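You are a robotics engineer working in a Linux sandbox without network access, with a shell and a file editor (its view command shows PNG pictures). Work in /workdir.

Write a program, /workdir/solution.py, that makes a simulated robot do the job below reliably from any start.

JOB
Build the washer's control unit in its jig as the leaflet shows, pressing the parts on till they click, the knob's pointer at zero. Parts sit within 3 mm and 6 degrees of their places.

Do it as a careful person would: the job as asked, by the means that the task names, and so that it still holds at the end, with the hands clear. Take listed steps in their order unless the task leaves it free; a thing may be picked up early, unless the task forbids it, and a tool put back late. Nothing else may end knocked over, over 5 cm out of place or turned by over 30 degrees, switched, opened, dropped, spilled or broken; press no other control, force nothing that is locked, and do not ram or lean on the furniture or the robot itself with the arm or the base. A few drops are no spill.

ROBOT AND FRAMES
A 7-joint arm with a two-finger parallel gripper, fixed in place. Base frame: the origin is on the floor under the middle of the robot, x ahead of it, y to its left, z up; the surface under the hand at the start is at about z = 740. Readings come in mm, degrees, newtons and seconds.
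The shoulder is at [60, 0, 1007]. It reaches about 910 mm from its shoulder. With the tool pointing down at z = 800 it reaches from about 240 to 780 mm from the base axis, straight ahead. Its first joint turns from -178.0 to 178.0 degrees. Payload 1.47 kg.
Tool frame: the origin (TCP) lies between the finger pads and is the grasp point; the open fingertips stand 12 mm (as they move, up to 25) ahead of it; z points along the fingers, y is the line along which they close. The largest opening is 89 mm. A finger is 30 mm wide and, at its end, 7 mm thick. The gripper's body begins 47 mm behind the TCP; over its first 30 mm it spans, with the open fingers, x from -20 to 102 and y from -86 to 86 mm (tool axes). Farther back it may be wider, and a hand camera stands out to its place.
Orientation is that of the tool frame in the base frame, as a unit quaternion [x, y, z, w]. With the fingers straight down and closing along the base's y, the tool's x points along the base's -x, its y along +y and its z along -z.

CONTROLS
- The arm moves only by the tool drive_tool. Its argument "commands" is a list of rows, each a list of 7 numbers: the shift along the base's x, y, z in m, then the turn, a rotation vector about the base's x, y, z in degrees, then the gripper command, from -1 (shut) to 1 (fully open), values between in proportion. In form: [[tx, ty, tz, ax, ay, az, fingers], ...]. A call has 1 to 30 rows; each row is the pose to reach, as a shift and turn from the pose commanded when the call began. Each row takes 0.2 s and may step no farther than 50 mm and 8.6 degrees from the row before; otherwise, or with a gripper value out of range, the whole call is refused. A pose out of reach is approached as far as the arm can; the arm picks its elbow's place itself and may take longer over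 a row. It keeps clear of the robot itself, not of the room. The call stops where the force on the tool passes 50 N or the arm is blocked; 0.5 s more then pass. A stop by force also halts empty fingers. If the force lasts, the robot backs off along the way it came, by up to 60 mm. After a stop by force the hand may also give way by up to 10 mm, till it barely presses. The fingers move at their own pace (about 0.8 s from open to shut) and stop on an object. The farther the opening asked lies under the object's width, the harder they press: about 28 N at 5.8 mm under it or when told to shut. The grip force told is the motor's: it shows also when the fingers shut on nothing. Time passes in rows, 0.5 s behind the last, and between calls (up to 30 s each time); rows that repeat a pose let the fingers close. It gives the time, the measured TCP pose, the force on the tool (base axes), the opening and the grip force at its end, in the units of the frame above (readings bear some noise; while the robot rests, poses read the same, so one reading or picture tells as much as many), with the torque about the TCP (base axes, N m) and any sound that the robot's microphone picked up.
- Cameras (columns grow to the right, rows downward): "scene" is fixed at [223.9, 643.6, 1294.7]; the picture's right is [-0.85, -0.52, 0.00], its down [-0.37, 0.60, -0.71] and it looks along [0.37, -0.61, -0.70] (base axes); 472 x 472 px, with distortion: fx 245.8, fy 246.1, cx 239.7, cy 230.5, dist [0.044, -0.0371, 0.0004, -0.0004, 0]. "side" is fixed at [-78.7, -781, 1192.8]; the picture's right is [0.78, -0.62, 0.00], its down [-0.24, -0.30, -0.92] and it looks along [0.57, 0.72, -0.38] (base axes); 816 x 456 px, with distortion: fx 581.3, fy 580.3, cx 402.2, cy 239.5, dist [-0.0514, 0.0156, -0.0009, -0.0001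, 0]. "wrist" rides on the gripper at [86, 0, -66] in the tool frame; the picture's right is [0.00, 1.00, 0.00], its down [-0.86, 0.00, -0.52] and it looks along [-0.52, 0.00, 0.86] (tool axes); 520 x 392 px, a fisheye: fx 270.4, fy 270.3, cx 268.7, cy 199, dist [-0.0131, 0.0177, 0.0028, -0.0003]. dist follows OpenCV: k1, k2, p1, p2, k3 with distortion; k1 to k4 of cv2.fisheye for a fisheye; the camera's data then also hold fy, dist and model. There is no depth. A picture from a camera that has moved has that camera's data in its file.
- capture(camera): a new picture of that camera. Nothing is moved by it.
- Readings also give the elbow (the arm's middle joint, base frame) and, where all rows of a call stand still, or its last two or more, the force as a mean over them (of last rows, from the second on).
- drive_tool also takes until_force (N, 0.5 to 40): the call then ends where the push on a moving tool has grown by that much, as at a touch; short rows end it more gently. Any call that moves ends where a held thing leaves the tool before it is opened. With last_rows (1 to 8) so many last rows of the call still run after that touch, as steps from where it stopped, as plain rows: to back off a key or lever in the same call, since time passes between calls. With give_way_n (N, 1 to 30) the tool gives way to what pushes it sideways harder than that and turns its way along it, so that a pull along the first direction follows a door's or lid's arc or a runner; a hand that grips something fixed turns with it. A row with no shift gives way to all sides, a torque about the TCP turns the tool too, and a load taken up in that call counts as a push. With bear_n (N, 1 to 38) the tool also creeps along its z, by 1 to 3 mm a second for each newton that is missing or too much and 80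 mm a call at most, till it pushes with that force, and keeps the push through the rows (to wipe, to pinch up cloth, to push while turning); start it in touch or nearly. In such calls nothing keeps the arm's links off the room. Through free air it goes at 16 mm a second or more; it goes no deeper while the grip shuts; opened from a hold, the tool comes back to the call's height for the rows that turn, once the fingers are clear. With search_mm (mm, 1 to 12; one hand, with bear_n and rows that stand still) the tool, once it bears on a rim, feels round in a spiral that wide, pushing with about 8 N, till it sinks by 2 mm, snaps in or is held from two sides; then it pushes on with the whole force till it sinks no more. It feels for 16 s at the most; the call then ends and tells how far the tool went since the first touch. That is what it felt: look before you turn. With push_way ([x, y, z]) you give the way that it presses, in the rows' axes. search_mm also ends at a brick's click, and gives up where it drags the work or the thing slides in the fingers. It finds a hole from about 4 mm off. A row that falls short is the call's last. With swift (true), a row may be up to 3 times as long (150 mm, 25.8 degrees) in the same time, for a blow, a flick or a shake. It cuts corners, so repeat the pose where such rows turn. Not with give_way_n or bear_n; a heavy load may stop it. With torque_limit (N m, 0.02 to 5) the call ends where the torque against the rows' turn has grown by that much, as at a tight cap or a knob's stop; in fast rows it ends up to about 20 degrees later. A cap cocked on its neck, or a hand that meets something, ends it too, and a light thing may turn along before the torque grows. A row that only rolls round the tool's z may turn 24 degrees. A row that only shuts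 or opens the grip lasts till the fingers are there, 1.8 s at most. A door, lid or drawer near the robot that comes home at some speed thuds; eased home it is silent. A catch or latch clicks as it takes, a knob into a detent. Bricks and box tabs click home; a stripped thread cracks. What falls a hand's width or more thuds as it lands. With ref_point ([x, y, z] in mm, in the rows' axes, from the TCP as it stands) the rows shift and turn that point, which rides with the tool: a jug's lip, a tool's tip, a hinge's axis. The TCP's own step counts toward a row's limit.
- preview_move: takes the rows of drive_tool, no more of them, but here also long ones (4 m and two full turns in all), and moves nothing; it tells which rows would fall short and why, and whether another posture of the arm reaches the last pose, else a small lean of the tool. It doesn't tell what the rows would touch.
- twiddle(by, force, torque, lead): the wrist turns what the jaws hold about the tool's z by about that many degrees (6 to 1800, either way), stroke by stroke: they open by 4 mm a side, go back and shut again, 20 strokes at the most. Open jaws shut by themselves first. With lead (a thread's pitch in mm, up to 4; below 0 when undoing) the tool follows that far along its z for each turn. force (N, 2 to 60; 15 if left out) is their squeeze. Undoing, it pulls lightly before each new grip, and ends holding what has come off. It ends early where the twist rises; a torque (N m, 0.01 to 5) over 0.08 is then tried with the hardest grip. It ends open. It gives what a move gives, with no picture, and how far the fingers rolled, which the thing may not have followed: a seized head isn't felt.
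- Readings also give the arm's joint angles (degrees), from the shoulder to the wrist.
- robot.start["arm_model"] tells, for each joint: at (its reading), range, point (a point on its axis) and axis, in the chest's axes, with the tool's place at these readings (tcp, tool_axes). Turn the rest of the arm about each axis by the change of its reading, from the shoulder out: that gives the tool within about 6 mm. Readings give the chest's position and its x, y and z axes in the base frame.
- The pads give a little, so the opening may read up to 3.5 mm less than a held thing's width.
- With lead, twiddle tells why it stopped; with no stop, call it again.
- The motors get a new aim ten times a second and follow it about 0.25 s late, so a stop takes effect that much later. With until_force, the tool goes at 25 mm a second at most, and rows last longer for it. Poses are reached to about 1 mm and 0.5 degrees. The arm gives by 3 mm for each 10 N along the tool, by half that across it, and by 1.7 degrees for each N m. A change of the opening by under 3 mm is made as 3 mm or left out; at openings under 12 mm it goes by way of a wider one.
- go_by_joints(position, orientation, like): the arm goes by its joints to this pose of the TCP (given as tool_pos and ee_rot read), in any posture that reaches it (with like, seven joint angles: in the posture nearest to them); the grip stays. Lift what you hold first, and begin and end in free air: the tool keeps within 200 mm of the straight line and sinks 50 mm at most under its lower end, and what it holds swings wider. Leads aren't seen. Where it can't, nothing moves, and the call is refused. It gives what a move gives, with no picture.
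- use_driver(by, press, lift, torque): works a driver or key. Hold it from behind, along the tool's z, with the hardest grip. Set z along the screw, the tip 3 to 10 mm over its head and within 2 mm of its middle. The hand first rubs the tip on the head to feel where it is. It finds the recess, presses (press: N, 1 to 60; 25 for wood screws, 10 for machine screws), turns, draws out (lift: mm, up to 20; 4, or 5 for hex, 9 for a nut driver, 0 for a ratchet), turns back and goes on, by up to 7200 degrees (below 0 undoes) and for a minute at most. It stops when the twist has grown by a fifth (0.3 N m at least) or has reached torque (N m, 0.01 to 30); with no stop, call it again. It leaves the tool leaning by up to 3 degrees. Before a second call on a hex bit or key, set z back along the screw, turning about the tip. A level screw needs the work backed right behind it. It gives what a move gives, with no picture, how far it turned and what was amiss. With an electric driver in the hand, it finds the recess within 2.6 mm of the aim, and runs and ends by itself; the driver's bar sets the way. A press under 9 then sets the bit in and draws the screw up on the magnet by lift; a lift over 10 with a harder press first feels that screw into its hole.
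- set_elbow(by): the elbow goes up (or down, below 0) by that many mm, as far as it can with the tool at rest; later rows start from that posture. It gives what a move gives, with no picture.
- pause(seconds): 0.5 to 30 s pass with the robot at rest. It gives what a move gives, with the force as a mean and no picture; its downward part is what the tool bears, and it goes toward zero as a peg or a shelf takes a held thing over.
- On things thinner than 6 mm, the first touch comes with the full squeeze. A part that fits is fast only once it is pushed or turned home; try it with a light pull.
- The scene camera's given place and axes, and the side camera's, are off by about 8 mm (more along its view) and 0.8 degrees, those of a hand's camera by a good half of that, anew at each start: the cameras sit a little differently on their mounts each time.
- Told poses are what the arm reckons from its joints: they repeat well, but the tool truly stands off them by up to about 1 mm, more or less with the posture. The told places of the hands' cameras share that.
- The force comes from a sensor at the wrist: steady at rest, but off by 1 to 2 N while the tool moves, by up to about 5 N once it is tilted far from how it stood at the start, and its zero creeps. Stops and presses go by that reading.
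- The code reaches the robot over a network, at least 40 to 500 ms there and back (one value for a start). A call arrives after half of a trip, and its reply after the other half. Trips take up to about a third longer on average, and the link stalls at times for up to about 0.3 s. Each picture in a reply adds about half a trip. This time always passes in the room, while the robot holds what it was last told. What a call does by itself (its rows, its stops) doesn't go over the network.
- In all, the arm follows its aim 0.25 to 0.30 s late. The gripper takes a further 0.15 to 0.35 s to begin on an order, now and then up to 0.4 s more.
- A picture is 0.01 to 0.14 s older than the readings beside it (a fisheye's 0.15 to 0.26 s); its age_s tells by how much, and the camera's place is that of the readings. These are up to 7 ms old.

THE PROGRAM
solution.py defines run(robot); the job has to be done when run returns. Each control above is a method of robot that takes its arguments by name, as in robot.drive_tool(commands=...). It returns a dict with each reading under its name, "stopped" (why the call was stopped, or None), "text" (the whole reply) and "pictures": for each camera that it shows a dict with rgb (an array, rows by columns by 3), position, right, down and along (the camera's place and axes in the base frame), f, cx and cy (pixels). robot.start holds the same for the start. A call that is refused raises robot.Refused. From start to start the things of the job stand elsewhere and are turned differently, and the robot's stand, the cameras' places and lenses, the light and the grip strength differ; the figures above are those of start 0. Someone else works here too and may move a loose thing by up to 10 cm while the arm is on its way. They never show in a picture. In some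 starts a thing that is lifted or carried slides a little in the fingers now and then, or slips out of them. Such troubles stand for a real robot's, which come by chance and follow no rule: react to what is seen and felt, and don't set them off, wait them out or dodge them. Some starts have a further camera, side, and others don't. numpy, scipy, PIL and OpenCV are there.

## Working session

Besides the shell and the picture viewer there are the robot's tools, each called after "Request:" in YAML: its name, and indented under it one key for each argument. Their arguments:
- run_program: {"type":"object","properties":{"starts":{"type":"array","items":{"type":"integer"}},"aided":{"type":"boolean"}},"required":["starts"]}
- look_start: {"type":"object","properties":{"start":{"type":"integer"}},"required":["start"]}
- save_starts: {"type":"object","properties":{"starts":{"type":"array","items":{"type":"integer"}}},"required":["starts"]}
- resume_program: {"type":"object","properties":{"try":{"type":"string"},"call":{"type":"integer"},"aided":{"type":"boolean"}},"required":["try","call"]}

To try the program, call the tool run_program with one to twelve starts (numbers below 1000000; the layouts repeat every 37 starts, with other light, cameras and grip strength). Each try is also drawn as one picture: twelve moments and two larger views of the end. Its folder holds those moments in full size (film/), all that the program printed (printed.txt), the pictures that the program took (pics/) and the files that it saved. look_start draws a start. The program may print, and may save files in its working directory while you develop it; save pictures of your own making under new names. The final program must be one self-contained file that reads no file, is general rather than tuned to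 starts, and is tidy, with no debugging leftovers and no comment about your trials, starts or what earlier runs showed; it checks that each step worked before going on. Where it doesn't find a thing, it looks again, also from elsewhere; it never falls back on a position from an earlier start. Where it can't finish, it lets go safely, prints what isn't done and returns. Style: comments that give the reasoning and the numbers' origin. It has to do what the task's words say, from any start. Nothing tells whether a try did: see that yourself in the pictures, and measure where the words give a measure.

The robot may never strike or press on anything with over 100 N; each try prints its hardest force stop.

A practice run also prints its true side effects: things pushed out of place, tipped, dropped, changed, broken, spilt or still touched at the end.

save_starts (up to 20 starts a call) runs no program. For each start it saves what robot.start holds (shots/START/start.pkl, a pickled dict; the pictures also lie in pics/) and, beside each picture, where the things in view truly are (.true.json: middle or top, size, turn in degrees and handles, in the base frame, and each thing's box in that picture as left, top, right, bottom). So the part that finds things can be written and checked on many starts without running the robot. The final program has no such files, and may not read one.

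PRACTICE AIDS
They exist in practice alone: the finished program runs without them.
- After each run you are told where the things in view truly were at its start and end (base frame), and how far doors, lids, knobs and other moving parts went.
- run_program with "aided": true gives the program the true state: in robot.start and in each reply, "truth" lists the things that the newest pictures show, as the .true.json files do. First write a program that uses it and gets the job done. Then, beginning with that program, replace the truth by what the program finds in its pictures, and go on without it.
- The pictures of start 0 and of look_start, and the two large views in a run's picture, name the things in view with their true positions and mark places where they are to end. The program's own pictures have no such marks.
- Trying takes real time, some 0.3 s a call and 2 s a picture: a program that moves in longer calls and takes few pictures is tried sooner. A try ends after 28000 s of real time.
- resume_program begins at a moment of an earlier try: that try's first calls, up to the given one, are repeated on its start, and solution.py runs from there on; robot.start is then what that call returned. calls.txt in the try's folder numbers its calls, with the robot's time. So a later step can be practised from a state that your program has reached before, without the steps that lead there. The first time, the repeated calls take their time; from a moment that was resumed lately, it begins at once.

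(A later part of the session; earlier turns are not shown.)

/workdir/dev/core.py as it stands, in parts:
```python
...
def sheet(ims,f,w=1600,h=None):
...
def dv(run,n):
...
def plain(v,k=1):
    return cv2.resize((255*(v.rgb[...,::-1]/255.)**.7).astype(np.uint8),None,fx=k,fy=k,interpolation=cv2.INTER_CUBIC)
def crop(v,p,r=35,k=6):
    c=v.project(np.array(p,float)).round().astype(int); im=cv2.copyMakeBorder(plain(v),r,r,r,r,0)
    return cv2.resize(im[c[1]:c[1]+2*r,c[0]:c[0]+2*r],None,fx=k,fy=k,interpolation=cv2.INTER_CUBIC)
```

Request:
run_program:
  starts: [14,15,16,17,18,19,20,21]
  aided: true

```text
start 14: the program ran to its end; ended at 699 s after 410 calls; force stops 0; side effects: none; picture: runs/019_start14/film.png
truly, at the start (base frame, mm): unit housing middle [353.0, 431.0, 748.0], turned -90.0 degrees; circuit board middle [483.0, 407.0, 750.0], turned -85.0 degrees; purple capacitor middle [354.0, 247.0, 749.0], turned 76.0 degrees; selector switch middle [335.0, -11.0, 751.0], turned 168.0 degrees; display module middle [453.0, -259.0, 748.0], turned 177.0 degrees; buzzer middle [591.0, -14.0, 748.0], turned 114.0 degrees; relay middle [332.0, -183.0, 748.0], turned 86.0 degrees; relay middle [397.0, 181.0, 748.0], turned -90.0 degrees; relay middle [492.0, -368.0, 748.0], turned 21.0 degrees; fascia middle [615.0, 459.0, 753.0], turned 109.0 degrees; display bezel middle [427.0, -186.0, 744.0], turned 48.0 degrees; dial ring middle [688.0, -420.0, 744.0], turned 57.0 degrees; programme knob middle [665.0, -90.0, 752.0], turned -80.0 degrees; red button cap middle [657.0, 171.0, 746.0], turned -63.0 degrees; grey button cap middle [523.0, -273.0, 746.0], turned -2.0 degrees; grey button cap middle [347.0, -80.0, 746.0], turned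 -1.0 degrees
truly, at the end (base frame, mm): unit housing middle [505.0, 99.0, 759.0], turned -90.0 degrees; circuit board middle [454.0, 367.0, 747.0], turned -8.0 degrees; purple capacitor middle [354.0, 247.0, 749.0], turned 76.0 degrees; selector switch middle [335.0, -11.0, 751.0], turned 168.0 degrees; display module middle [453.0, -259.0, 748.0], turned 177.0 degrees; buzzer middle [591.0, -14.0, 748.0], turned 114.0 degrees; relay middle [332.0, -183.0, 748.0], turned 86.0 degrees; relay middle [397.0, 181.0, 748.0], turned -90.0 degrees; relay middle [492.0, -368.0, 748.0], turned 21.0 degrees; fascia middle [615.0, 459.0, 753.0], turned 109.0 degrees; display bezel middle [427.0, -186.0, 744.0], turned 48.0 degrees; dial ring middle [688.0, -420.0, 744.0], turned 57.0 degrees; programme knob middle [665.0, -90.0, 752.0], turned -80.0 degrees; red button cap middle [657.0, 171.0, 746.0], turned -63.0 degrees; grey button cap middle [523.0, -273.0, 746.0], turned -2.0 degrees; grey button cap middle [347.0, -80.0, 746.0], turned -1.0 degrees
Stopped: no circuit board was found. Not fitted: circuit board, capacitor, selector switch, display module, buzzer, relay, relay, relay, fascia, dial ring, display bezel, programme knob, red cap, grey cap, grey cap, grey cap, green cap

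start 15: the program ran to its end; ended at 1973 s after 1148 calls; force stops 1, the hardest at 50 N; side effects: none; picture: runs/019_start15/film.png
truly, at the start (base frame, mm): unit housing middle [314.0, 174.0, 748.0], turned -89.0 degrees; circuit board middle [407.0, 308.0, 750.0], turned 93.0 degrees; purple capacitor middle [302.0, -34.0, 749.0], turned -51.0 degrees; selector switch middle [618.0, -260.0, 751.0], turned 113.0 degrees; display module middle [396.0, -376.0, 748.0], turned 121.0 degrees; buzzer middle [456.0, -411.0, 748.0], turned -57.0 degrees; relay middle [574.0, -103.0, 748.0], turned 79.0 degrees; relay middle [449.0, -453.0, 748.0], turned -161.0 degrees; relay middle [349.0, -168.0, 748.0], turned 125.0 degrees; fascia middle [591.0, 327.0, 753.0], turned -160.0 degrees; display bezel middle [429.0, -248.0, 744.0], turned 9.0 degrees; dial ring middle [550.0, -165.0, 744.0], turned 152.0 degrees; programme knob middle [602.0, -50.0, 752.0], turned 68.0 degrees; red button cap middle [651.0, -335.0, 746.0], turned -9.0 degrees; grey button cap middle [563.0, 30.0, 746.0], turned -15.0 degrees; grey button cap middle [480.0, -331.0, 746.0], turned 70.0 degrees
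truly, at the end (base frame, mm): unit housing middle [455.0, 1.0, 759.0], turned -90.0 degrees; circuit board middle [456.0, -9.0, 767.0], turned -90.0 degrees; purple capacitor middle [455.0, 100.0, 768.0], turned -142.0 degrees; selector switch middle [455.0, 65.0, 777.0], turned 1.0 degrees; display module middle [456.0, -9.0, 768.0], turned -90.0 degrees; buzzer middle [456.0, -47.0, 767.0], turned 139.0 degrees; relay middle [456.0, -95.0, 768.0], turned 90.0 degrees; relay middle [456.0, -119.0, 768.0], turned -90.0 degrees; relay middle [456.0, -71.0, 768.0], turned 90.0 degrees; fascia middle [455.0, -9.0, 776.0], turned -90.0 degrees; display bezel middle [455.0, -9.0, 787.0], turned 90.0 degrees; dial ring middle [455.0, 65.0, 787.0], turned 122.0 degrees; programme knob middle [455.0, 65.0, 795.0], turned -90.0 degrees; red button cap middle [455.0, 105.0, 788.0], turned 58.0 degrees; grey button cap middle [455.0, -55.0, 788.0], turned 98.0 degrees; grey button cap middle [480.0, -331.0, 746.0], turned 70.0 degrees
Stopped: the grey cap did not go home. Not fitted: grey cap, grey cap, green cap

start 16: the program ran to its end; ended at 419 s after 293 calls; force stops 0; side effects: none; picture: runs/019_start16/film.png
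truly, at the start (base frame, mm): unit housing middle [319.0, 379.0, 748.0], turned -90.0 degrees; circuit board middle [531.0, 378.0, 750.0], turned -164.0 degrees; purple capacitor middle [296.0, 12.0, 749.0], turned 150.0 degrees; selector switch middle [337.0, 97.0, 751.0], turned 72.0 degrees; display module middle [577.0, -74.0, 748.0], turned 167.0 degrees; buzzer middle [338.0, -154.0, 748.0], turned -37.0 degrees; relay middle [341.0, -314.0, 748.0], turned 164.0 degrees; relay middle [350.0, -108.0, 748.0], turned 22.0 degrees; relay middle [409.0, -123.0, 748.0], turned -167.0 degrees; fascia middle [573.0, 137.0, 753.0], turned -95.0 degrees; display bezel middle [453.0, -387.0, 744.0], turned -139.0 degrees; dial ring middle [671.0, -211.0, 744.0], turned -82.0 degrees; programme knob middle [492.0, -136.0, 752.0], turned 3.0 degrees; red button cap middle [643.0, 126.0, 746.0], turned 116.0 degrees; grey button cap middle [637.0, -139.0, 746.0], turned -47.0 degrees; grey button cap middle [363.0, 15.0, 746.0], turned -122.0 degrees
truly, at the end (base frame, mm): unit housing middle [455.0, 100.0, 759.0], turned -90.0 degrees; circuit board middle [531.0, 148.0, 755.0], turned -95.0 degrees; purple capacitor middle [296.0, 12.0, 749.0], turned 150.0 degrees; selector switch middle [337.0, 97.0, 751.0], turned 72.0 degrees; display module middle [577.0, -74.0, 748.0], turned 167.0 degrees; buzzer middle [338.0, -154.0, 748.0], turned -37.0 degrees; relay middle [341.0, -314.0, 748.0], turned 164.0 degrees; relay middle [350.0, -108.0, 748.0], turned 22.0 degrees; relay middle [409.0, -123.0, 748.0], turned -167.0 degrees; fascia middle [582.0, 136.0, 753.0], turned -95.0 degrees; display bezel middle [453.0, -387.0, 744.0], turned -139.0 degrees; dial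 ring middle [671.0, -211.0, 744.0], turned -82.0 degrees; programme knob middle [492.0, -136.0, 752.0], turned 3.0 degrees; red button cap middle [643.0, 126.0, 746.0], turned 116.0 degrees; grey button cap middle [637.0, -139.0, 746.0], turned -47.0 degrees; grey button cap middle [363.0, 15.0, 746.0], turned -122.0 degrees
Stopped: no circuit board was found. Not fitted: circuit board, capacitor, selector switch, display module, buzzer, relay, relay, relay, fascia, dial ring, display bezel, programme knob, red cap, grey cap, grey cap, grey cap, green cap

start 17: the program ran to its end; ended at 459 s after 267 calls; force stops 0; side effects: none; picture: runs/019_start17/film.png
truly, at the start (base frame, mm): unit housing middle [376.0, 426.0, 748.0], turned -107.0 degrees; circuit board middle [489.0, 396.0, 750.0], turned -88.0 degrees; purple capacitor middle [394.0, -376.0, 749.0], turned -114.0 degrees; selector switch middle [666.0, -142.0, 751.0], turned -113.0 degrees; display module middle [592.0, -403.0, 748.0], turned 59.0 degrees; buzzer middle [758.0, -384.0, 748.0], turned -180.0 degrees; relay middle [379.0, 22.0, 748.0], turned -25.0 degrees; relay middle [325.0, -267.0, 748.0], turned 75.0 degrees; relay middle [391.0, -57.0, 748.0], turned -5.0 degrees; fascia middle [629.0, 246.0, 753.0], turned 101.0 degrees; display bezel middle [405.0, -280.0, 744.0], turned -24.0 degrees; dial ring middle [530.0, -156.0, 744.0], turned 60.0 degrees; programme knob middle [629.0, 81.0, 752.0], turned -102.0 degrees; red button cap middle [612.0, -88.0, 746.0], turned -26.0 degrees; grey button cap middle [570.0, -222.0, 746.0], turned -124.0 degrees; grey button cap middle [600.0, 23.0, 746.0], turned 175.0 degrees
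truly, at the end (base frame, mm): unit housing middle [505.0, 100.0, 759.0], turned -90.0 degrees; circuit board middle [518.0, 228.0, 775.0], turned -87.0 degrees; purple capacitor middle [394.0, -376.0, 749.0], turned -114.0 degrees; selector switch middle [666.0, -142.0, 751.0], turned -113.0 degrees; display module middle [592.0, -403.0, 748.0], turned 59.0 degrees; buzzer middle [758.0, -384.0, 748.0], turned -180.0 degrees; relay middle [379.0, 22.0, 748.0], turned -25.0 degrees; relay middle [325.0, -267.0, 748.0], turned 75.0 degrees; relay middle [391.0, -57.0, 748.0], turned -5.0 degrees; fascia middle [629.0, 246.0, 753.0], turned 101.0 degrees; display bezel middle [405.0, -280.0, 744.0], turned -24.0 degrees; dial ring middle [530.0, -156.0, 744.0], turned 60.0 degrees; programme knob middle [629.0, 81.0, 752.0], turned -102.0 degrees; red button cap middle [612.0, -88.0, 746.0], turned -26.0 degrees; grey button cap middle [570.0, -222.0, 746.0], turned -124.0 degrees; grey button cap middle [600.0, 23.0, 746.0], turned 175.0 degrees
Stopped: no circuit board was found. Not fitted: circuit board, capacitor, selector switch, display module, buzzer, relay, relay, relay, fascia, dial ring, display bezel, programme knob, red cap, grey cap, grey cap, grey cap, green cap

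start 18: the program ran to its end; ended at 1568 s after 795 calls; force stops 0; side effects: none; picture: runs/019_start18/film.png
truly, at the start (base frame, mm): unit housing middle [375.0, 520.0, 748.0], turned -90.0 degrees; circuit board middle [486.0, 449.0, 750.0], turned -96.0 degrees; purple capacitor middle [736.0, -230.0, 749.0], turned -62.0 degrees; selector switch middle [401.0, 48.0, 751.0], turned 16.0 degrees; display module middle [439.0, -210.0, 748.0], turned 72.0 degrees; buzzer middle [395.0, -281.0, 748.0], turned 53.0 degrees; relay middle [371.0, -238.0, 748.0], turned -73.0 degrees; relay middle [614.0, -26.0, 748.0], turned -53.0 degrees; relay middle [593.0, -126.0, 748.0], turned 138.0 degrees; fascia middle [596.0, 416.0, 753.0], turned -97.0 degrees; display bezel middle [502.0, -436.0, 744.0], turned 33.0 degrees; dial ring middle [469.0, -352.0, 744.0], turned -16.0 degrees; programme knob middle [356.0, -190.0, 752.0], turned -72.0 degrees; red button cap middle [592.0, 77.0, 746.0], turned 111.0 degrees; grey button cap middle [528.0, -320.0, 746.0], turned -23.0 degrees; grey button cap middle [521.0, -225.0, 746.0], turned -167.0 degrees
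truly, at the end (base frame, mm): unit housing middle [504.0, 100.0, 759.0], turned -90.0 degrees; circuit board middle [504.0, 90.0, 767.0], turned -90.0 degrees; purple capacitor middle [504.0, 199.0, 768.0], turned -154.0 degrees; selector switch middle [504.0, 164.0, 777.0], turned 90.0 degrees; display module middle [504.0, 90.0, 768.0], turned -90.0 degrees; buzzer middle [504.0, 52.0, 767.0], turned -82.0 degrees; relay middle [504.0, -20.0, 768.0], turned 91.0 degrees; relay middle [504.0, 28.0, 768.0], turned 90.0 degrees; relay middle [504.0, 4.0, 768.0], turned -90.0 degrees; fascia middle [504.0, 91.0, 776.0], turned -90.0 degrees; display bezel middle [504.0, 91.0, 787.0], turned 90.0 degrees; dial ring middle [504.0, 165.0, 787.0], turned -105.0 degrees; programme knob middle [504.0, 165.0, 795.0], turned -90.0 degrees; red button cap middle [504.0, 205.0, 788.0], turned 21.0 degrees; grey button cap middle [504.0, 23.0, 788.0], turned 67.0 degrees; grey button cap middle [504.0, 45.0, 788.0], turned 41.0 degrees

start 19: the program ran to its end; ended at 2205 s after 1441 calls; force stops 0; side effects: none; picture: runs/019_start19/film.png
truly, at the start (base frame, mm): unit housing middle [300.0, 506.0, 748.0], turned -82.0 degrees; circuit board middle [686.0, 395.0, 750.0], turned -73.0 degrees; purple capacitor middle [651.0, -31.0, 749.0], turned -26.0 degrees; selector switch middle [381.0, -149.0, 751.0], turned 12.0 degrees; display module middle [534.0, -226.0, 748.0], turned 22.0 degrees; buzzer middle [287.0, 37.0, 748.0], turned 76.0 degrees; relay middle [588.0, 0.0, 748.0], turned 107.0 degrees; relay middle [524.0, -152.0, 748.0], turned -169.0 degrees; relay middle [648.0, -269.0, 748.0], turned 55.0 degrees; fascia middle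 [451.0, 424.0, 753.0], turned 114.0 degrees; display bezel middle [347.0, -221.0, 744.0], turned -33.0 degrees; dial ring middle [437.0, -408.0, 744.0], turned 95.0 degrees; programme knob middle [548.0, -67.0, 752.0], turned 96.0 degrees; red button cap middle [319.0, -95.0, 746.0], turned -78.0 degrees; grey button cap middle [365.0, -279.0, 746.0], turned 79.0 degrees; grey button cap middle [623.0, -92.0, 746.0], turned 5.0 degrees
truly, at the end (base frame, mm): unit housing middle [454.0, 101.0, 759.0], turned -90.0 degrees; circuit board middle [454.0, 91.0, 767.0], turned -90.0 degrees; purple capacitor middle [454.0, 200.0, 768.0], turned 134.0 degrees; selector switch middle [454.0, 165.0, 777.0], turned 180.0 degrees; display module middle [454.0, 91.0, 768.0], turned 90.0 degrees; buzzer middle [454.0, 53.0, 767.0], turned 167.0 degrees; relay middle [454.0, 29.0, 768.0], turned -90.0 degrees; relay middle [454.0, 5.0, 768.0], turned 91.0 degrees; relay middle [454.0, -19.0, 768.0], turned 90.0 degrees; fascia middle [454.0, 91.0, 777.0], turned -90.0 degrees; display bezel middle [347.0, -221.0, 744.0], turned -33.0 degrees; dial ring middle [437.0, -408.0, 744.0], turned 95.0 degrees; programme knob middle [556.0, -69.0, 752.0], turned 101.0 degrees; red button cap middle [319.0, -95.0, 746.0], turned -78.0 degrees; grey button cap middle [321.0, -295.0, 746.0], turned 56.0 degrees; grey button cap middle [623.0, -92.0, 746.0], turned 5.0 degrees
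Stopped: no fascia was found. Not fitted: fascia, dial ring, display bezel, programme knob, red cap, grey cap, grey cap, grey cap, green cap

start 20: the program ran to its end; ended at 1538 s after 1102 calls; force stops 0; side effects: none; picture: runs/019_start20/film.png
truly, at the start (base frame, mm): unit housing middle [6.0, 529.0, 748.0], turned 139.0 degrees; circuit board middle [21.0, 711.0, 750.0], turned -57.0 degrees; purple capacitor middle [378.0, 63.0, 749.0], turned -18.0 degrees; selector switch middle [218.0, 288.0, 751.0], turned 68.0 degrees; display module middle [536.0, 113.0, 748.0], turned 65.0 degrees; buzzer middle [511.0, 46.0, 748.0], turned 1.0 degrees; relay middle [430.0, 90.0, 748.0], turned -171.0 degrees; relay middle [619.0, 226.0, 748.0], turned -176.0 degrees; relay middle [488.0, 345.0, 748.0], turned 100.0 degrees; fascia middle [214.0, 780.0, 753.0], turned -64.0 degrees; display bezel middle [686.0, 246.0, 744.0], turned -105.0 degrees; dial ring middle [189.0, 346.0, 744.0], turned -152.0 degrees; programme knob middle [279.0, 179.0, 752.0], turned 19.0 degrees; red button cap middle [570.0, 404.0, 746.0], turned -99.0 degrees; grey button cap middle [486.0, 420.0, 746.0], turned 138.0 degrees; grey button cap middle [346.0, 469.0, 746.0], turned -148.0 degrees
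truly, at the end (base frame, mm): unit housing middle [147.0, 470.0, 758.0], turned -54.0 degrees; circuit board middle [21.0, 711.0, 750.0], turned -57.0 degrees; purple capacitor middle [378.0, 63.0, 749.0], turned -18.0 degrees; selector switch middle [218.0, 288.0, 751.0], turned 68.0 degrees; display module middle [536.0, 113.0, 748.0], turned 65.0 degrees; buzzer middle [511.0, 46.0, 748.0], turned 1.0 degrees; relay middle [430.0, 90.0, 748.0], turned -171.0 degrees; relay middle [619.0, 226.0, 748.0], turned -176.0 degrees; relay middle [488.0, 345.0, 748.0], turned 100.0 degrees; fascia middle [214.0, 780.0, 753.0], turned -64.0 degrees; display bezel middle [686.0, 246.0, 744.0], turned -105.0 degrees; dial ring middle [174.0, 335.0, 744.0], turned -160.0 degrees; programme knob middle [279.0, 179.0, 752.0], turned 19.0 degrees; red button cap middle [570.0, 404.0, 746.0], turned -99.0 degrees; grey button cap middle [486.0, 420.0, 746.0], turned 138.0 degrees; grey button cap middle [346.0, 469.0, 746.0], turned -148.0 degrees
Stopped: the housing could not be picked up. Not fitted: housing, circuit board, capacitor, selector switch, display module, buzzer, relay, relay, relay, fascia, dial ring, display bezel, programme knob, red cap, grey cap, grey cap, grey cap, green cap

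start 21: the program ran to its end; ended at 622 s after 423 calls; force stops 0; side effects: none; picture: runs/019_start21/film.png
truly, at the start (base frame, mm): unit housing middle [83.0, 522.0, 748.0], turned -46.0 degrees; circuit board middle [170.0, 645.0, 750.0], turned -35.0 degrees; purple capacitor middle [597.0, 201.0, 749.0], turned -108.0 degrees; selector switch middle [289.0, 320.0, 751.0], turned -106.0 degrees; display module middle [320.0, 260.0, 748.0], turned -149.0 degrees; buzzer middle [758.0, 294.0, 748.0], turned 100.0 degrees; relay middle [549.0, 369.0, 748.0], turned -14.0 degrees; relay middle [505.0, 454.0, 748.0], turned -88.0 degrees; relay middle [664.0, 305.0, 748.0], turned -158.0 degrees; fascia middle [363.0, 630.0, 753.0], turned -30.0 degrees; display bezel middle [692.0, 48.0, 744.0], turned 115.0 degrees; dial ring middle [664.0, -49.0, 744.0], turned 74.0 degrees; programme knob middle [621.0, 146.0, 752.0], turned -2.0 degrees; red button cap middle [410.0, 243.0, 746.0], turned 34.0 degrees; grey button cap middle [401.0, 155.0, 746.0], turned -174.0 degrees; grey button cap middle [819.0, 192.0, 746.0], turned -8.0 degrees
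truly, at the end (base frame, mm): unit housing middle [393.0, 392.0, 759.0], turned -45.0 degrees; circuit board middle [400.0, 386.0, 767.0], turned -45.0 degrees; purple capacitor middle [322.0, 462.0, 768.0], turned -168.0 degrees; selector switch middle [347.0, 438.0, 777.0], turned 135.0 degrees; display module middle [400.0, 386.0, 768.0], turned -45.0 degrees; buzzer middle [471.0, 295.0, 766.0], turned 60.0 degrees; relay middle [549.0, 369.0, 748.0], turned -14.0 degrees; relay middle [505.0, 454.0, 748.0], turned -88.0 degrees; relay middle [664.0, 305.0, 748.0], turned -158.0 degrees; fascia middle [363.0, 630.0, 753.0], turned -30.0 degrees; display bezel middle [692.0, 48.0, 744.0], turned 115.0 degrees; dial ring middle [664.0, -49.0, 744.0], turned 74.0 degrees; programme knob middle [621.0, 146.0, 752.0], turned -2.0 degrees; red button cap middle [410.0, 243.0, 746.0], turned 34.0 degrees; grey button cap middle [401.0, 155.0, 746.0], turned -174.0 degrees; grey button cap middle [819.0, 192.0, 746.0], turned -8.0 degrees
Stopped: no buzzer was found. Not fitted: buzzer, relay, relay, relay, fascia, dial ring, display bezel, programme knob, red cap, grey cap, grey cap, grey cap, green cap
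```

```bash
cd /workdir; for f in runs/019_*/log.txt; do echo "## $f $(tail -1 $f | cut -c1-50)"; grep -E "=====|LET FALL|TRUTH|footprint|stray|NOTE|descent" $f | awk '/=====/{h=$0;next} {if(h!=""){print substr(h,index(h,"====="));h=""} print}' | cut -c8-150 | tr -s ' ' | head -40; done
```

```text
## runs/019_start14/log.txt  698.1 c409 v105 END 604.47 100.58
ircuit board 0
c95 v24 LET FALL 2
c99 v24 TRUTH circuit board [-128.19 1.28 35.7 ] yaw 25.97 tilt 13
c106 v26 footprint ([-70.02 20.83 6. ] 3795)
c118 v30 stray <circuit board [533.3 160.7] -64 b=0.42> (<fish yaw -244 lean 0/0>) [ 0.18 0. 0.98 779.33]
c123 v30 NOTE bad grip
c132 v32 footprint ([-78.39 22.06 6. ] 3428)
c144 v36 stray <circuit board [532. 171.8] 117 b=0.43> (<fish yaw -63 lean 0/0>) [ -0.18 0. 0.98 775.6 ]
c159 v38 footprint ([-83.77 2.92 68. ] 156)
c171 v42 stray <circuit board [454.8 367.9] 172 b=0.43> (<fish yaw -8 lean 0/0>) [ 0.09 0. 1. 755.28]
c176 v42 NOTE bad grip
c185 v44 footprint ([-119.29 8.25 22. ] 87)
c197 v48 stray <circuit board [454.9 368. ] 172 b=0.42> (<fish yaw -8 lean 0/0>) [ 0.09 0. 1. 755.46]
c202 v48 NOTE bad grip
c211 v50 footprint ([-91.69 5.51 68. ] 143)
c223 v54 stray <circuit board [454.7 368. ] 172 b=0.42> (<fish yaw -8 lean 0/0>) [ 0.09 0. 1. 755.42]
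c228 v54 NOTE bad grip
c237 v56 footprint None
c249 v60 stray <circuit board [454.8 367.9] 172 b=0.41> (<fish yaw -188 lean 0/0>) [ 0.09 0. 1. 755.78]
c254 v60 NOTE bad grip
c263 v62 footprint ([-119.11 -22.67 38. ] 9)
c275 v66 stray <circuit board [454.9 367.8] 172 b=0.43> (<fish yaw -8 lean 0/0>) [ 0.09 0. 1. 755.25]
c280 v66 NOTE bad grip
c289 v68 footprint ([-102.31 -4.64 68. ] 396)
c301 v72 stray <circuit board [454.9 367.9] 172 b=0.42> (<fish yaw -8 lean 0/0>) [ 0.09 0. 1. 755.6 ]
c306 v72 NOTE bad grip
## runs/019_start15/log.txt 1972.4 c1146 v219 END 1669.68 88.31
ircuit board 0
c96 v24 LET FALL 2
c100 v24 TRUTH circuit board [-146.9 -13.21 32.59] yaw 18.96 tilt 11
c107 v26 footprint ([-85.18 8.24 6. ] 3058)
c119 v30 stray <circuit board [463.8 72.3] -72 b=0.35> (<fish yaw -252 lean 0/0>) [ -0.11 0. 0.99 768.99]
c124 v30 NOTE bad grip
c133 v32 footprint ([-85.4 8.2 6. ] 3081)
c145 v36 stray <circuit board [461.8 80.8] 109 b=0.41> (<fish yaw -71 lean 0/0>) [ -0.08 0. 1. 766.51]
isplay module 0
c267 v55 LET FALL 0
c271 v55 TRUTH display module [ 0.11 0.69 28.59] yaw -0.04 tilt 0
c285 v59 footprint ([ 0.83 2.11 16. ] 843)
c285 v59 stray <display module [457.4 -10.7] 0 b=1.00> (<fish yaw -90 lean 0/0>) [ 0. 0. 1. 744.41]
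elay 62
c363 v72 LET FALL 2
c367 v72 TRUTH relay [ 93.19 118.62 7.59] yaw 168.96 tilt 0
c367 v72 TRUTH relay [443.11 -6.61 7.59] yaw -71.04 tilt 0
c367 v72 TRUTH relay [185.07 -65.44 8.59] yaw -116.04 tilt 90
c380 v76 footprint None
c380 v76 stray None () None
ascia 0
c517 v107 LET FALL 1
c521 v107 TRUTH fascia [-3.89 -0.31 47.59] yaw -0.04 tilt 3
c528 v109 footprint ([-1.4 -8.69 6. ] 7573)
c540 v113 stray <fascia [446.8 -7.5] -89 b=0.37> (<fish yaw -89 lean 0/0>) [ 0.05 0. 1. 768.73]
ed cap -114
c659 v131 LET FALL 1
c663 v131 TRUTH red button cap [-159.89 -12.21 5.59] yaw -113.04 tilt 0
c676 v135 footprint None
c676 v135 stray None () None
rey cap 68
c764 v153 LET FALL 2
c768 v153 TRUTH grey button cap [46.11 -0.35 47.59] yaw 149.96 tilt 0
c768 v153 TRUTH grey button cap [321.13 24.47 5.59] yaw 159.96 tilt 0
c781 v157 footprint None
c781 v157 stray None () None
## runs/019_start16/log.txt  418.4 c292 v77 END 425.09 66.02
ousing 0
c72 v19 LET FALL 0
c76 v19 TRUTH unit housing [-9.29 0.19 18.99] yaw -0.10 tilt 0
c84 v21 footprint ([0.27 0.95 6. ] 5353)
c96 v25 stray <housing [454.6 91.2] -90 b=0.62> (<fish yaw 90 lean 0/0>) [ 0. 0. 1. 751.39]
ircuit board 0
c143 v32 LET FALL 2
c147 v32 TRUTH circuit board [-57.16 76.28 14.99] yaw -5.10 tilt 9
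c154 v34 footprint ([-37.74 105.28 6. ] 6972)
c166 v38 stray <circuit board [566.4 130.1] -94 b=0.38> (<fish yaw 86 lean 0/0>) [ -0.05 0. 1. 759.78]
c171 v38 NOTE bad grip
c180 v40 footprint ([-36.83 105.19 6. ] 7012)
c192 v44 stray None () None
## runs/019_start17/log.txt  458.1 c266 v71 END 449.19 61.28
ousing 0
c72 v19 LET FALL 1
c76 v19 TRUTH unit housing [19.09 -1.81 23.89] yaw 5.09 tilt 2
c84 v21 footprint ([25.51 -2.21 6. ] 5993)
c96 v25 stray <housing [504.3 61.6] -85 b=0.54> (<fish yaw -265 lean 0/0>) [ 0.03 0. 1. 756.57]
ircuit board 0
c143 v32 LET FALL 2
c147 v32 TRUTH circuit board [-137.94 12.93 34.89] yaw 3.09 tilt 12
c154 v34 footprint ([-77.26 16.2 6. ] 3150)
c166 v38 stray None () None
## runs/019_start18/log.txt 1567.5 c792 v154 END 1087.99 58.98
isplay module 0
c208 v39 LET FALL 2
c212 v39 TRUTH display module [175.36 150.13 7.59] yaw -55.08 tilt 180
c225 v43 footprint None
c225 v43 stray None () None
rogramme knob -74
c509 v96 LET FALL 0
c513 v96 TRUTH programme knob [-73.84 -0.54 55.59] yaw 0.92 tilt 0
c527 v100 footprint ([-72.5 2.14 52. ] 236)
c527 v100 stray <programme knob [507.7 162.7] 0 b=1.00> (<fish yaw -90 lean 0/0>) [ 0. 0. 1. 780.41]
rey cap 46
c606 v113 LET FALL 2
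c610 v113 TRUTH grey button cap [410.19 21.81 5.59] yaw 66.92 tilt 0
c610 v113 TRUTH grey button cap [233.25 65.05 6.59] yaw 25.92 tilt 86
c623 v117 footprint None
c623 v117 stray None () None
## runs/019_start19/log.txt 2205.2 c1439 v350 END 1592.99 176.21
ircuit board 0
c101 v26 footprint None
c107 v28 stray <circuit board [695.5 407.1] -76 b=0.88> () [ 0. 0. 1. 740.2]
apacitor -109
c154 v36 LET FALL 2
c158 v36 TRUTH purple capacitor [-66.94 122.35 7.8 ] yaw 165.83 tilt 90
c171 v40 footprint None
c171 v40 stray None () None
c210 v50 NOTE bad grip
isplay module 0
c376 v86 LET FALL 1
c380 v86 TRUTH display module [ 8.47 -80.87 7.8 ] yaw 171.83 tilt 0
c393 v90 footprint ([ 10.86 -60.98 6. ] 51)
c393 v90 stray <display module [393.9 79.7] 0 b=1.00> (<fish yaw -90 lean 0/0>) [ 0. 0. 1. 734.2]
c398 v90 NOTE bad grip
c413 v94 footprint ([ 11.61 -60.43 8. ] 61)
c413 v94 stray <display module [394.5 78.9] 0 b=1.00> (<fish yaw -90 lean 0/0>) [ 0. 0. 1. 736.2]
c418 v94 NOTE bad grip
c433 v98 footprint ([ 13.63 -60.44 8. ] 59)
c433 v98 stray <display module [394.4 76.9] 0 b=1.00> (<fish yaw -90 lean 0/0>) [ 0. 0. 1. 736.2]
c438 v98 NOTE bad grip
c453 v102 footprint ([ 10. -60.15 8. ] 54)
c453 v102 stray <display module [394.7 80.5] 0 b=1.00> (<fish yaw -90 lean 0/0>) [ 0. 0. 1. 736.2]
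c458 v102 NOTE bad grip
c473 v106 footprint ([ 9.33 -60.16 8. ] 51)
c473 v106 stray <display module [394.7 81.2] 0 b=1.00> (<fish yaw -90 lean 0/0>) [ 0. 0. 1. 736.2]
c478 v106 NOTE bad grip
c493 v110 footprint ([ 9.89 -61.15 6. ] 54)
c493 v110 stray <display module [393.7 80.6] 0 b=1.00> (<fish yaw -90 lean 0/0>) [ 0. 0. 1. 734.2]
c498 v110 NOTE bad grip
elay 62
c694 v164 LET FALL 1
c698 v164 TRUTH relay [76.7 -4.07 30.8 ] yaw -78.17 tilt 70
c698 v164 TRUTH relay [242.91 68.45 7.8 ] yaw -79.17 tilt 0
c698 v164 TRUTH relay [360.27 192.11 7.8 ] yaw 144.83 tilt 0
c711 v168 footprint ([75.48 -1.96 28. ] 319)
c711 v168 stray <relay [453.1 15.2] 0 b=1.00> (<fish yaw -180 lean 0/0>) [ 0. 0. 1. 756.2]
c737 v172 footprint None
c737 v172 stray None () None
elay 86
## runs/019_start20/log.txt 1537.3 c1097 v342 END 1332.70 325.01
ousing 0
c73 v19 LET FALL 2
c77 v19 TRUTH unit housing [-137.82 -70.13 17.8 ] yaw -8.68 tilt 22
c84 v21 footprint ([-69.79 -84.48 6. ] 5035)
c96 v25 stray None () None
c130 v36 NOTE no plan <housing [222.3 781. ] -63 b=0.22>
c171 v49 NOTE no plan <housing [222.3 781. ] -63 b=0.22>
c246 v73 NOTE no plan <housing [222.5 780.1] -64 b=0.36>
c288 v86 NOTE no plan <housing [221. 783.8] 117 b=0.28>
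c363 v110 NOTE no plan <housing [219.9 785.3] -64 b=0.27>
c405 v123 NOTE no plan <housing [221.3 782.8] -63 b=0.21>
c446 v136 NOTE no plan <housing [222.1 781.3] -63 b=0.22>
c521 v160 NOTE no plan <housing [222.7 780.4] -64 b=0.36>
c563 v173 NOTE no plan <housing [221.1 783.4] 117 b=0.25>
c604 v186 NOTE no plan <housing [222.5 781.1] -63 b=0.27>
c723 v224 NOTE no plan <housing [219.9 785.5] -64 b=0.28>
c765 v237 NOTE no plan <housing [223.1 779.5] -63 b=0.26>
c840 v261 NOTE no plan <housing [222.3 780.3] -64 b=0.35>
c882 v274 NOTE no plan <housing [222.1 781.8] -63 b=0.20>
c923 v287 NOTE no plan <housing [223.4 779.6] 116 b=0.23>
c964 v300 NOTE no plan <housing [221.5 783.9] 116 b=0.26>
c1049 v327 NOTE no plan <housing [221.2 783.8] 117 b=0.27>
c1090 v340 NOTE no plan <housing [222.1 781.6] -63 b=0.23>
## runs/019_start21/log.txt  621.2 c422 v100 END 573.32 56.17
isplay module 0
c182 v37 LET FALL 2
c186 v37 TRUTH display module [ 25.5 -109.11 7.8 ] yaw -13.87 tilt 0
c199 v41 footprint None
c199 v41 stray None () None
uzzer 38
c264 v55 LET FALL 2
c268 v55 TRUTH buzzer [115.1 -17.69 24.8 ] yaw 95.13 tilt 90
c281 v59 footprint ([114.78 -13.63 20. ] 108)
c281 v59 stray <buzzer [471.7 294.1] 0 b=1.00> (<fish yaw -180 lean 0/0>) [ 0. 0. 1. 748.2]
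c286 v59 NOTE bad grip
c301 v63 footprint ([114.34 -12.19 6. ] 146)
c301 v63 stray <buzzer [472.4 295.4] 0 b=1.00> (<fish yaw -150 lean 0/0>) [ 0. 0. 1. 734.2]
c306 v63 NOTE bad grip
c321 v67 footprint None
c321 v67 stray None () None
```

```bash
cd /workdir && sed -n '/===== grey cap 68/,$p' runs/019_start15/log.txt | cut -c1-150 | tr -s ' ' | head -34; echo; sed -n '/===== fascia/,$p' runs/019_start19/log.txt | cut -c1-170 | tr -s ' '| head -40
```

```text
1234.3 c755 v152 ===== grey cap 68
1239.4 c758 v153 seen grey cap <grey cap [293.5 2.3] 0 b=0.62> (<seat yaw -180 lean 0/0> None)
1245.3 c761 v153 gripped 13.70 14.10 27.90 [ 0.28 -0.25 -0.11]
1251.0 c764 v153 LET FALL 2
1253.1 c765 !! None ['heard: thud'] 88.8
1256.1 c768 v153 TRUTH grey button cap [46.11 -0.35 47.59] yaw 149.96 tilt 0
1256.1 c768 v153 TRUTH grey button cap [321.13 24.47 5.59] yaw 159.96 tilt 0
1256.1 c768 v153 DROPPED [430.43 -66.38 898.11] [ 56.47 -24.92 157.7 ]
1264.5 c775 v155 looked round (<grey cap [ 479.5 -331. ] 0 b=0.58> <grey cap [360. -16.6] 0 b=0.57>)
1274.4 c781 v157 footprint None
1274.4 c781 v157 stray None () None
1289.2 c791 v161 examined 3 <grey cap [365.8 -19. ] 160 LYING b=0.61>
1294.7 c794 v162 seen grey cap <grey cap [365.6 -18.7] 160 LYING b=0.66> (<shift yaw -20 lean 0/0> ([[599.9 -12.7 747.4]] [[599.9 -12.7 747.4]]))
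1301.1 c797 v162 gripped 14.10 14.10 28.00 [ 0.06 -0.15 0.1 ]
1312.7 c801 v162 laid [-0.17 -0.09 -1.3 ] (0.10 -1.10 0.40) 14.10
1328.5 c814 v166 examined 3 <grey cap [599. -19.1] 0 b=0.39>
1334.8 c817 v167 seen grey cap <grey cap [599.3 -18.7] 0 b=0.38> (<seat yaw -180 lean 0/0> None)
1341.2 c820 v167 gripped 12.00 14.10 27.60 [0.23 0.09 0.5 ]
1347.0 c824 v168 base fascia ([ 0.15 -0.1 ] 0.13 0.71)
1347.0 c824 v168 held [ 0.52 -0.61 0. ] [-0. 0. -0.] 0.42
1350.6 c826 v168 touch [-0.33 0.79 5.9 ] [ 0. -0. 0.33] (0.20 -1.20 0.90) False 12.00
1352.3 c827 v168 light [-2.24 1.98 4.4 ] [-0.49 -0.16 0.33] (-0.90 -2.60 13.70) False 12.00
1358.5 c828 !! stopped in row 3: it sank and bears again, or is held from two sides; the commanded pose is now the measured one [] 12.0
1358.5 c828 v168 search [-7.74 2.16 -1.1 ] [-0.32 -0.16 0.33] (-0.60 -1.70 2.00) False 12.00
1360.2 c829 v168 press [-8.24 2.96 -1.9 ] [-0.97 -0.33 0.17] (-0.60 -0.80 24.30) False 12.00
1361.9 c830 v168 press [-8.14 2.96 -2.9 ] [-1.13 -0.33 0.09] (-1.40 -0.30 35.00) False 11.50
1363.6 c831 v168 press [-8.14 2.86 -2.9 ] [-1.3 -0.33 0. ] (-0.50 -0.20 37.90) False 11.50
1364.8 c832 v168 unloaded [-8.24 3.16 -2.4 ] [-1.22 -0.24 0. ] (-2.20 -0.60 3.60) False 11.50
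1370.0 c837 v169 base fascia ([-0.84 0.35] 0.14 0.69)
1370.0 c837 v169 held [-2.47 0.01 0. ] [-0. -0. -0.] 0.43
1373.7 c839 v169 touch [-0.36 0.52 4.7 ] [ 0. -0.16 0.02] (0.50 -0.80 1.00) False 11.50
1375.4 c840 v169 light [-0.76 2.12 3.9 ] [-0.41 0.08 0.1 ] (-0.20 -0.70 12.80) False 11.50
1392.3 c841 v169 search [-10.45 -3.61 -2.5 ] [-1.46 -0. -0.47] (-0.40 -1.30 10.70) False 11.50
1394.0 c842 v169 press [-10.75 -3.11 -2.7 ] [-1.3 -0.16 -0.3 ] (-1.20 -0.50 27.10) False 11.50

1803.9 c1161 v279 ===== fascia 0
1807.3 c1164 v280 refitted <fascia [450.9 424.4] 114 b=0.53> 0.53
1807.3 c1164 v280 seen fascia <fascia [450.9 424.4] 114 b=0.53> (<seat yaw -246 lean 0/0> None)
1813.3 c1167 v280 gripped 59.10 59 28.10 [-0.06 -0.15 -0.34]
1813.3 c1168 v280 truth in tool fascia [ 0.38 0.22 -0.3 ] 0.08 0
1813.3 c1168 v281 held [-0.57 0. 0.27] [-0. -1.47 -0. ] 0.50
1821.0 c1171 v281 LET FALL 0
1826.5 c1175 v281 TRUTH fascia [ 0.71 0.15 36.8 ] yaw -0.17 tilt 0
1826.5 c1175 v281 DROPPED [453.59 90.96 828.45] [-0.26 -1.26 88.25]
1836.8 c1183 v283 footprint ([ 2.1 -8.88 6. ] 7280)
1853.1 c1195 v287 stray <fascia [429. 91.8] -90 b=0.42> (<fish yaw 90 lean 0/0>) [ -0.05 0. 1. 760.22]
1868.1 c1201 v287 gripped 0.00 58.25 23.20 [ -0.52 -17.21 -23.46]
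1868.1 c1201 v287 NOTE bad grip
1880.5 c1210 v289 footprint ([ 1.96 -9.09 6. ] 7212)
1896.4 c1222 v293 stray <fascia [429.1 89.8] -90 b=0.46> (<fish yaw -270 lean 0/0>) [ 0.03 0. 1. 761.59]
1911.2 c1228 v293 gripped 0.00 58.33 22.30 [ -0.64 -18. -23.18]
1911.2 c1228 v293 NOTE bad grip
1923.0 c1237 v295 footprint ([ 2.04 -10.39 6. ] 7245)
1938.7 c1249 v299 stray <fascia [428.5 95.9] -90 b=0.45> (<fish yaw -270 lean 0/0>) [ 0. 0. 1. 757.63]
1954.7 c1255 v299 gripped 0.00 58.37 22.10 [ -0.42 -18.37 -23.39]
1954.7 c1255 v299 NOTE bad grip
1966.5 c1264 v301 footprint ([ 1.95 -10.44 6. ] 7265)
1982.2 c1276 v305 stray <fascia [431.3 89.9] -90 b=0.40> (<fish yaw -270 lean 0/0>) [ 0.05 0. 1. 756.79]
1997.5 c1282 v305 gripped 4.10 58.98 26.50 [ -0.34 -15.94 -22.44]
1997.5 c1282 v305 NOTE bad grip
2009.2 c1291 v307 footprint ([ 0.34 -11.65 6. ] 7510)
2025.0 c1303 v311 stray <fascia [428.6 92.9] -90 b=0.46> (<fish yaw 90 lean 0/0>) [ -0.05 0. 1. 758.25]
2039.7 c1309 v311 gripped 2.40 58.37 24.50 [ -0.44 -18.2 -22.19]
2039.7 c1309 v311 NOTE bad grip
2051.5 c1318 v313 footprint ([ 1.06 -10.47 6. ] 7227)
2067.1 c1330 v317 stray <fascia [431.2 89.6] -90 b=0.40> (<fish yaw -270 lean 0/0>) [ 0.05 0. 1. 756.5 ]
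2081.7 c1336 v317 gripped 4.10 58.99 25.90 [ -0.38 -16. -22.64]
2081.7 c1336 v317 NOTE bad grip
2119.3 c1372 v328 stock 8 (<dial ring [ 437.2 -406.6] 0 b=0.58> <grey cap [ 464.4 -104. ] 0 b=0.62> <display bezel [ 347.7 -220.3] 146 b=0.73> <grey cap [ 320.8 -294.6] 0
2119.3 c1372 v328 !! REFUSED it found no way there; nothing moved [ 189.84 -306.22 985.28] [-67.02 -39.76 0. 152.21 0.01 53.56 -0.02] [-34.8 -8.4 -4.2 148.4 -
2166.5 c1406 v339 stock 8 (<grey cap [ 320.3 -294.3] 0 b=0.61> <display bezel [ 346.9 -220. ] 147 b=0.85> <programme knob [555.7 -67.9] 103 b=0.72> <grey cap [ 464.6 -104
2205.2 c1439 v350 stock 8 (<dial ring [ 436.3 -407. ] 0 b=0.68> <green cap [ 539.7 -282.1] 0 b=0.78> <grey cap [621.3 -91.4] 0 b=0.55> <grey cap [ 319.9 -294.3] 0 b=0.70>
2205.2 c1439 v350 END 1592.99 176.21
```

```bash
cd /workdir && sed -n '1196,1206p' runs/019_start19/calls.txt; grep -h "gripped" runs/01[589]_*/log.txt | awk '$5>3{d=$5-$6; k=$6; n[k]++; s[k]+=d; if(!(k in lo)||d<lo[k])lo[k]=d; if(!(k in hi)||d>hi[k])hi[k]=d} END{for(k in n) if(n[k]>4) print k,n[k],s[k]/n[k],lo[k],hi[k]}' | sort -n; cd dev; cat > t4.py <<'EOF'
from core import *
run='019_start15'
ims=[crop(dv(run,n),(599,-19,747),22,7) for n in range(163,168)]
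ims+=[plain(dv('019_start19',n)) for n in (282,283,284)]
sheet(ims,'/tmp/a.png',1600)
EOF
python3 t4.py
```

```text
1196 1860.2 s go_by_joints
1197 1861.7 s drive_tool
1198 1862.9 s drive_tool
1199 1865.2 s drive_tool
1200 1866.2 s drive_tool
1201 1868.1 s drive_tool
1202 1870.4 s drive_tool
1203 1871.8 s drive_tool
1204 1873.1 s drive_tool
1205 1874.0 s go_by_joints
1206 1875.1 s drive_tool
12.60 18 0.227778 0.1 0.4
14.10 98 -0.418367 -2.2 0
15 6 0.05 -0.1 0.2
16 23 -0.156522 -0.5 0.1
19 59 -0.0220339 -0.3 0.7
21.70 22 0.290909 0.1 0.4
22 69 0.0434783 -0.2 2
27.20 20 -0.43 -0.7 -0.3
27.70 15 0.353333 0.2 0.4
43.50 17 -0.0823529 -1.1 0.6
59 26 0.0115385 -0.3 1.3
59.40 30 -0.436667 -0.7 -0.2
```

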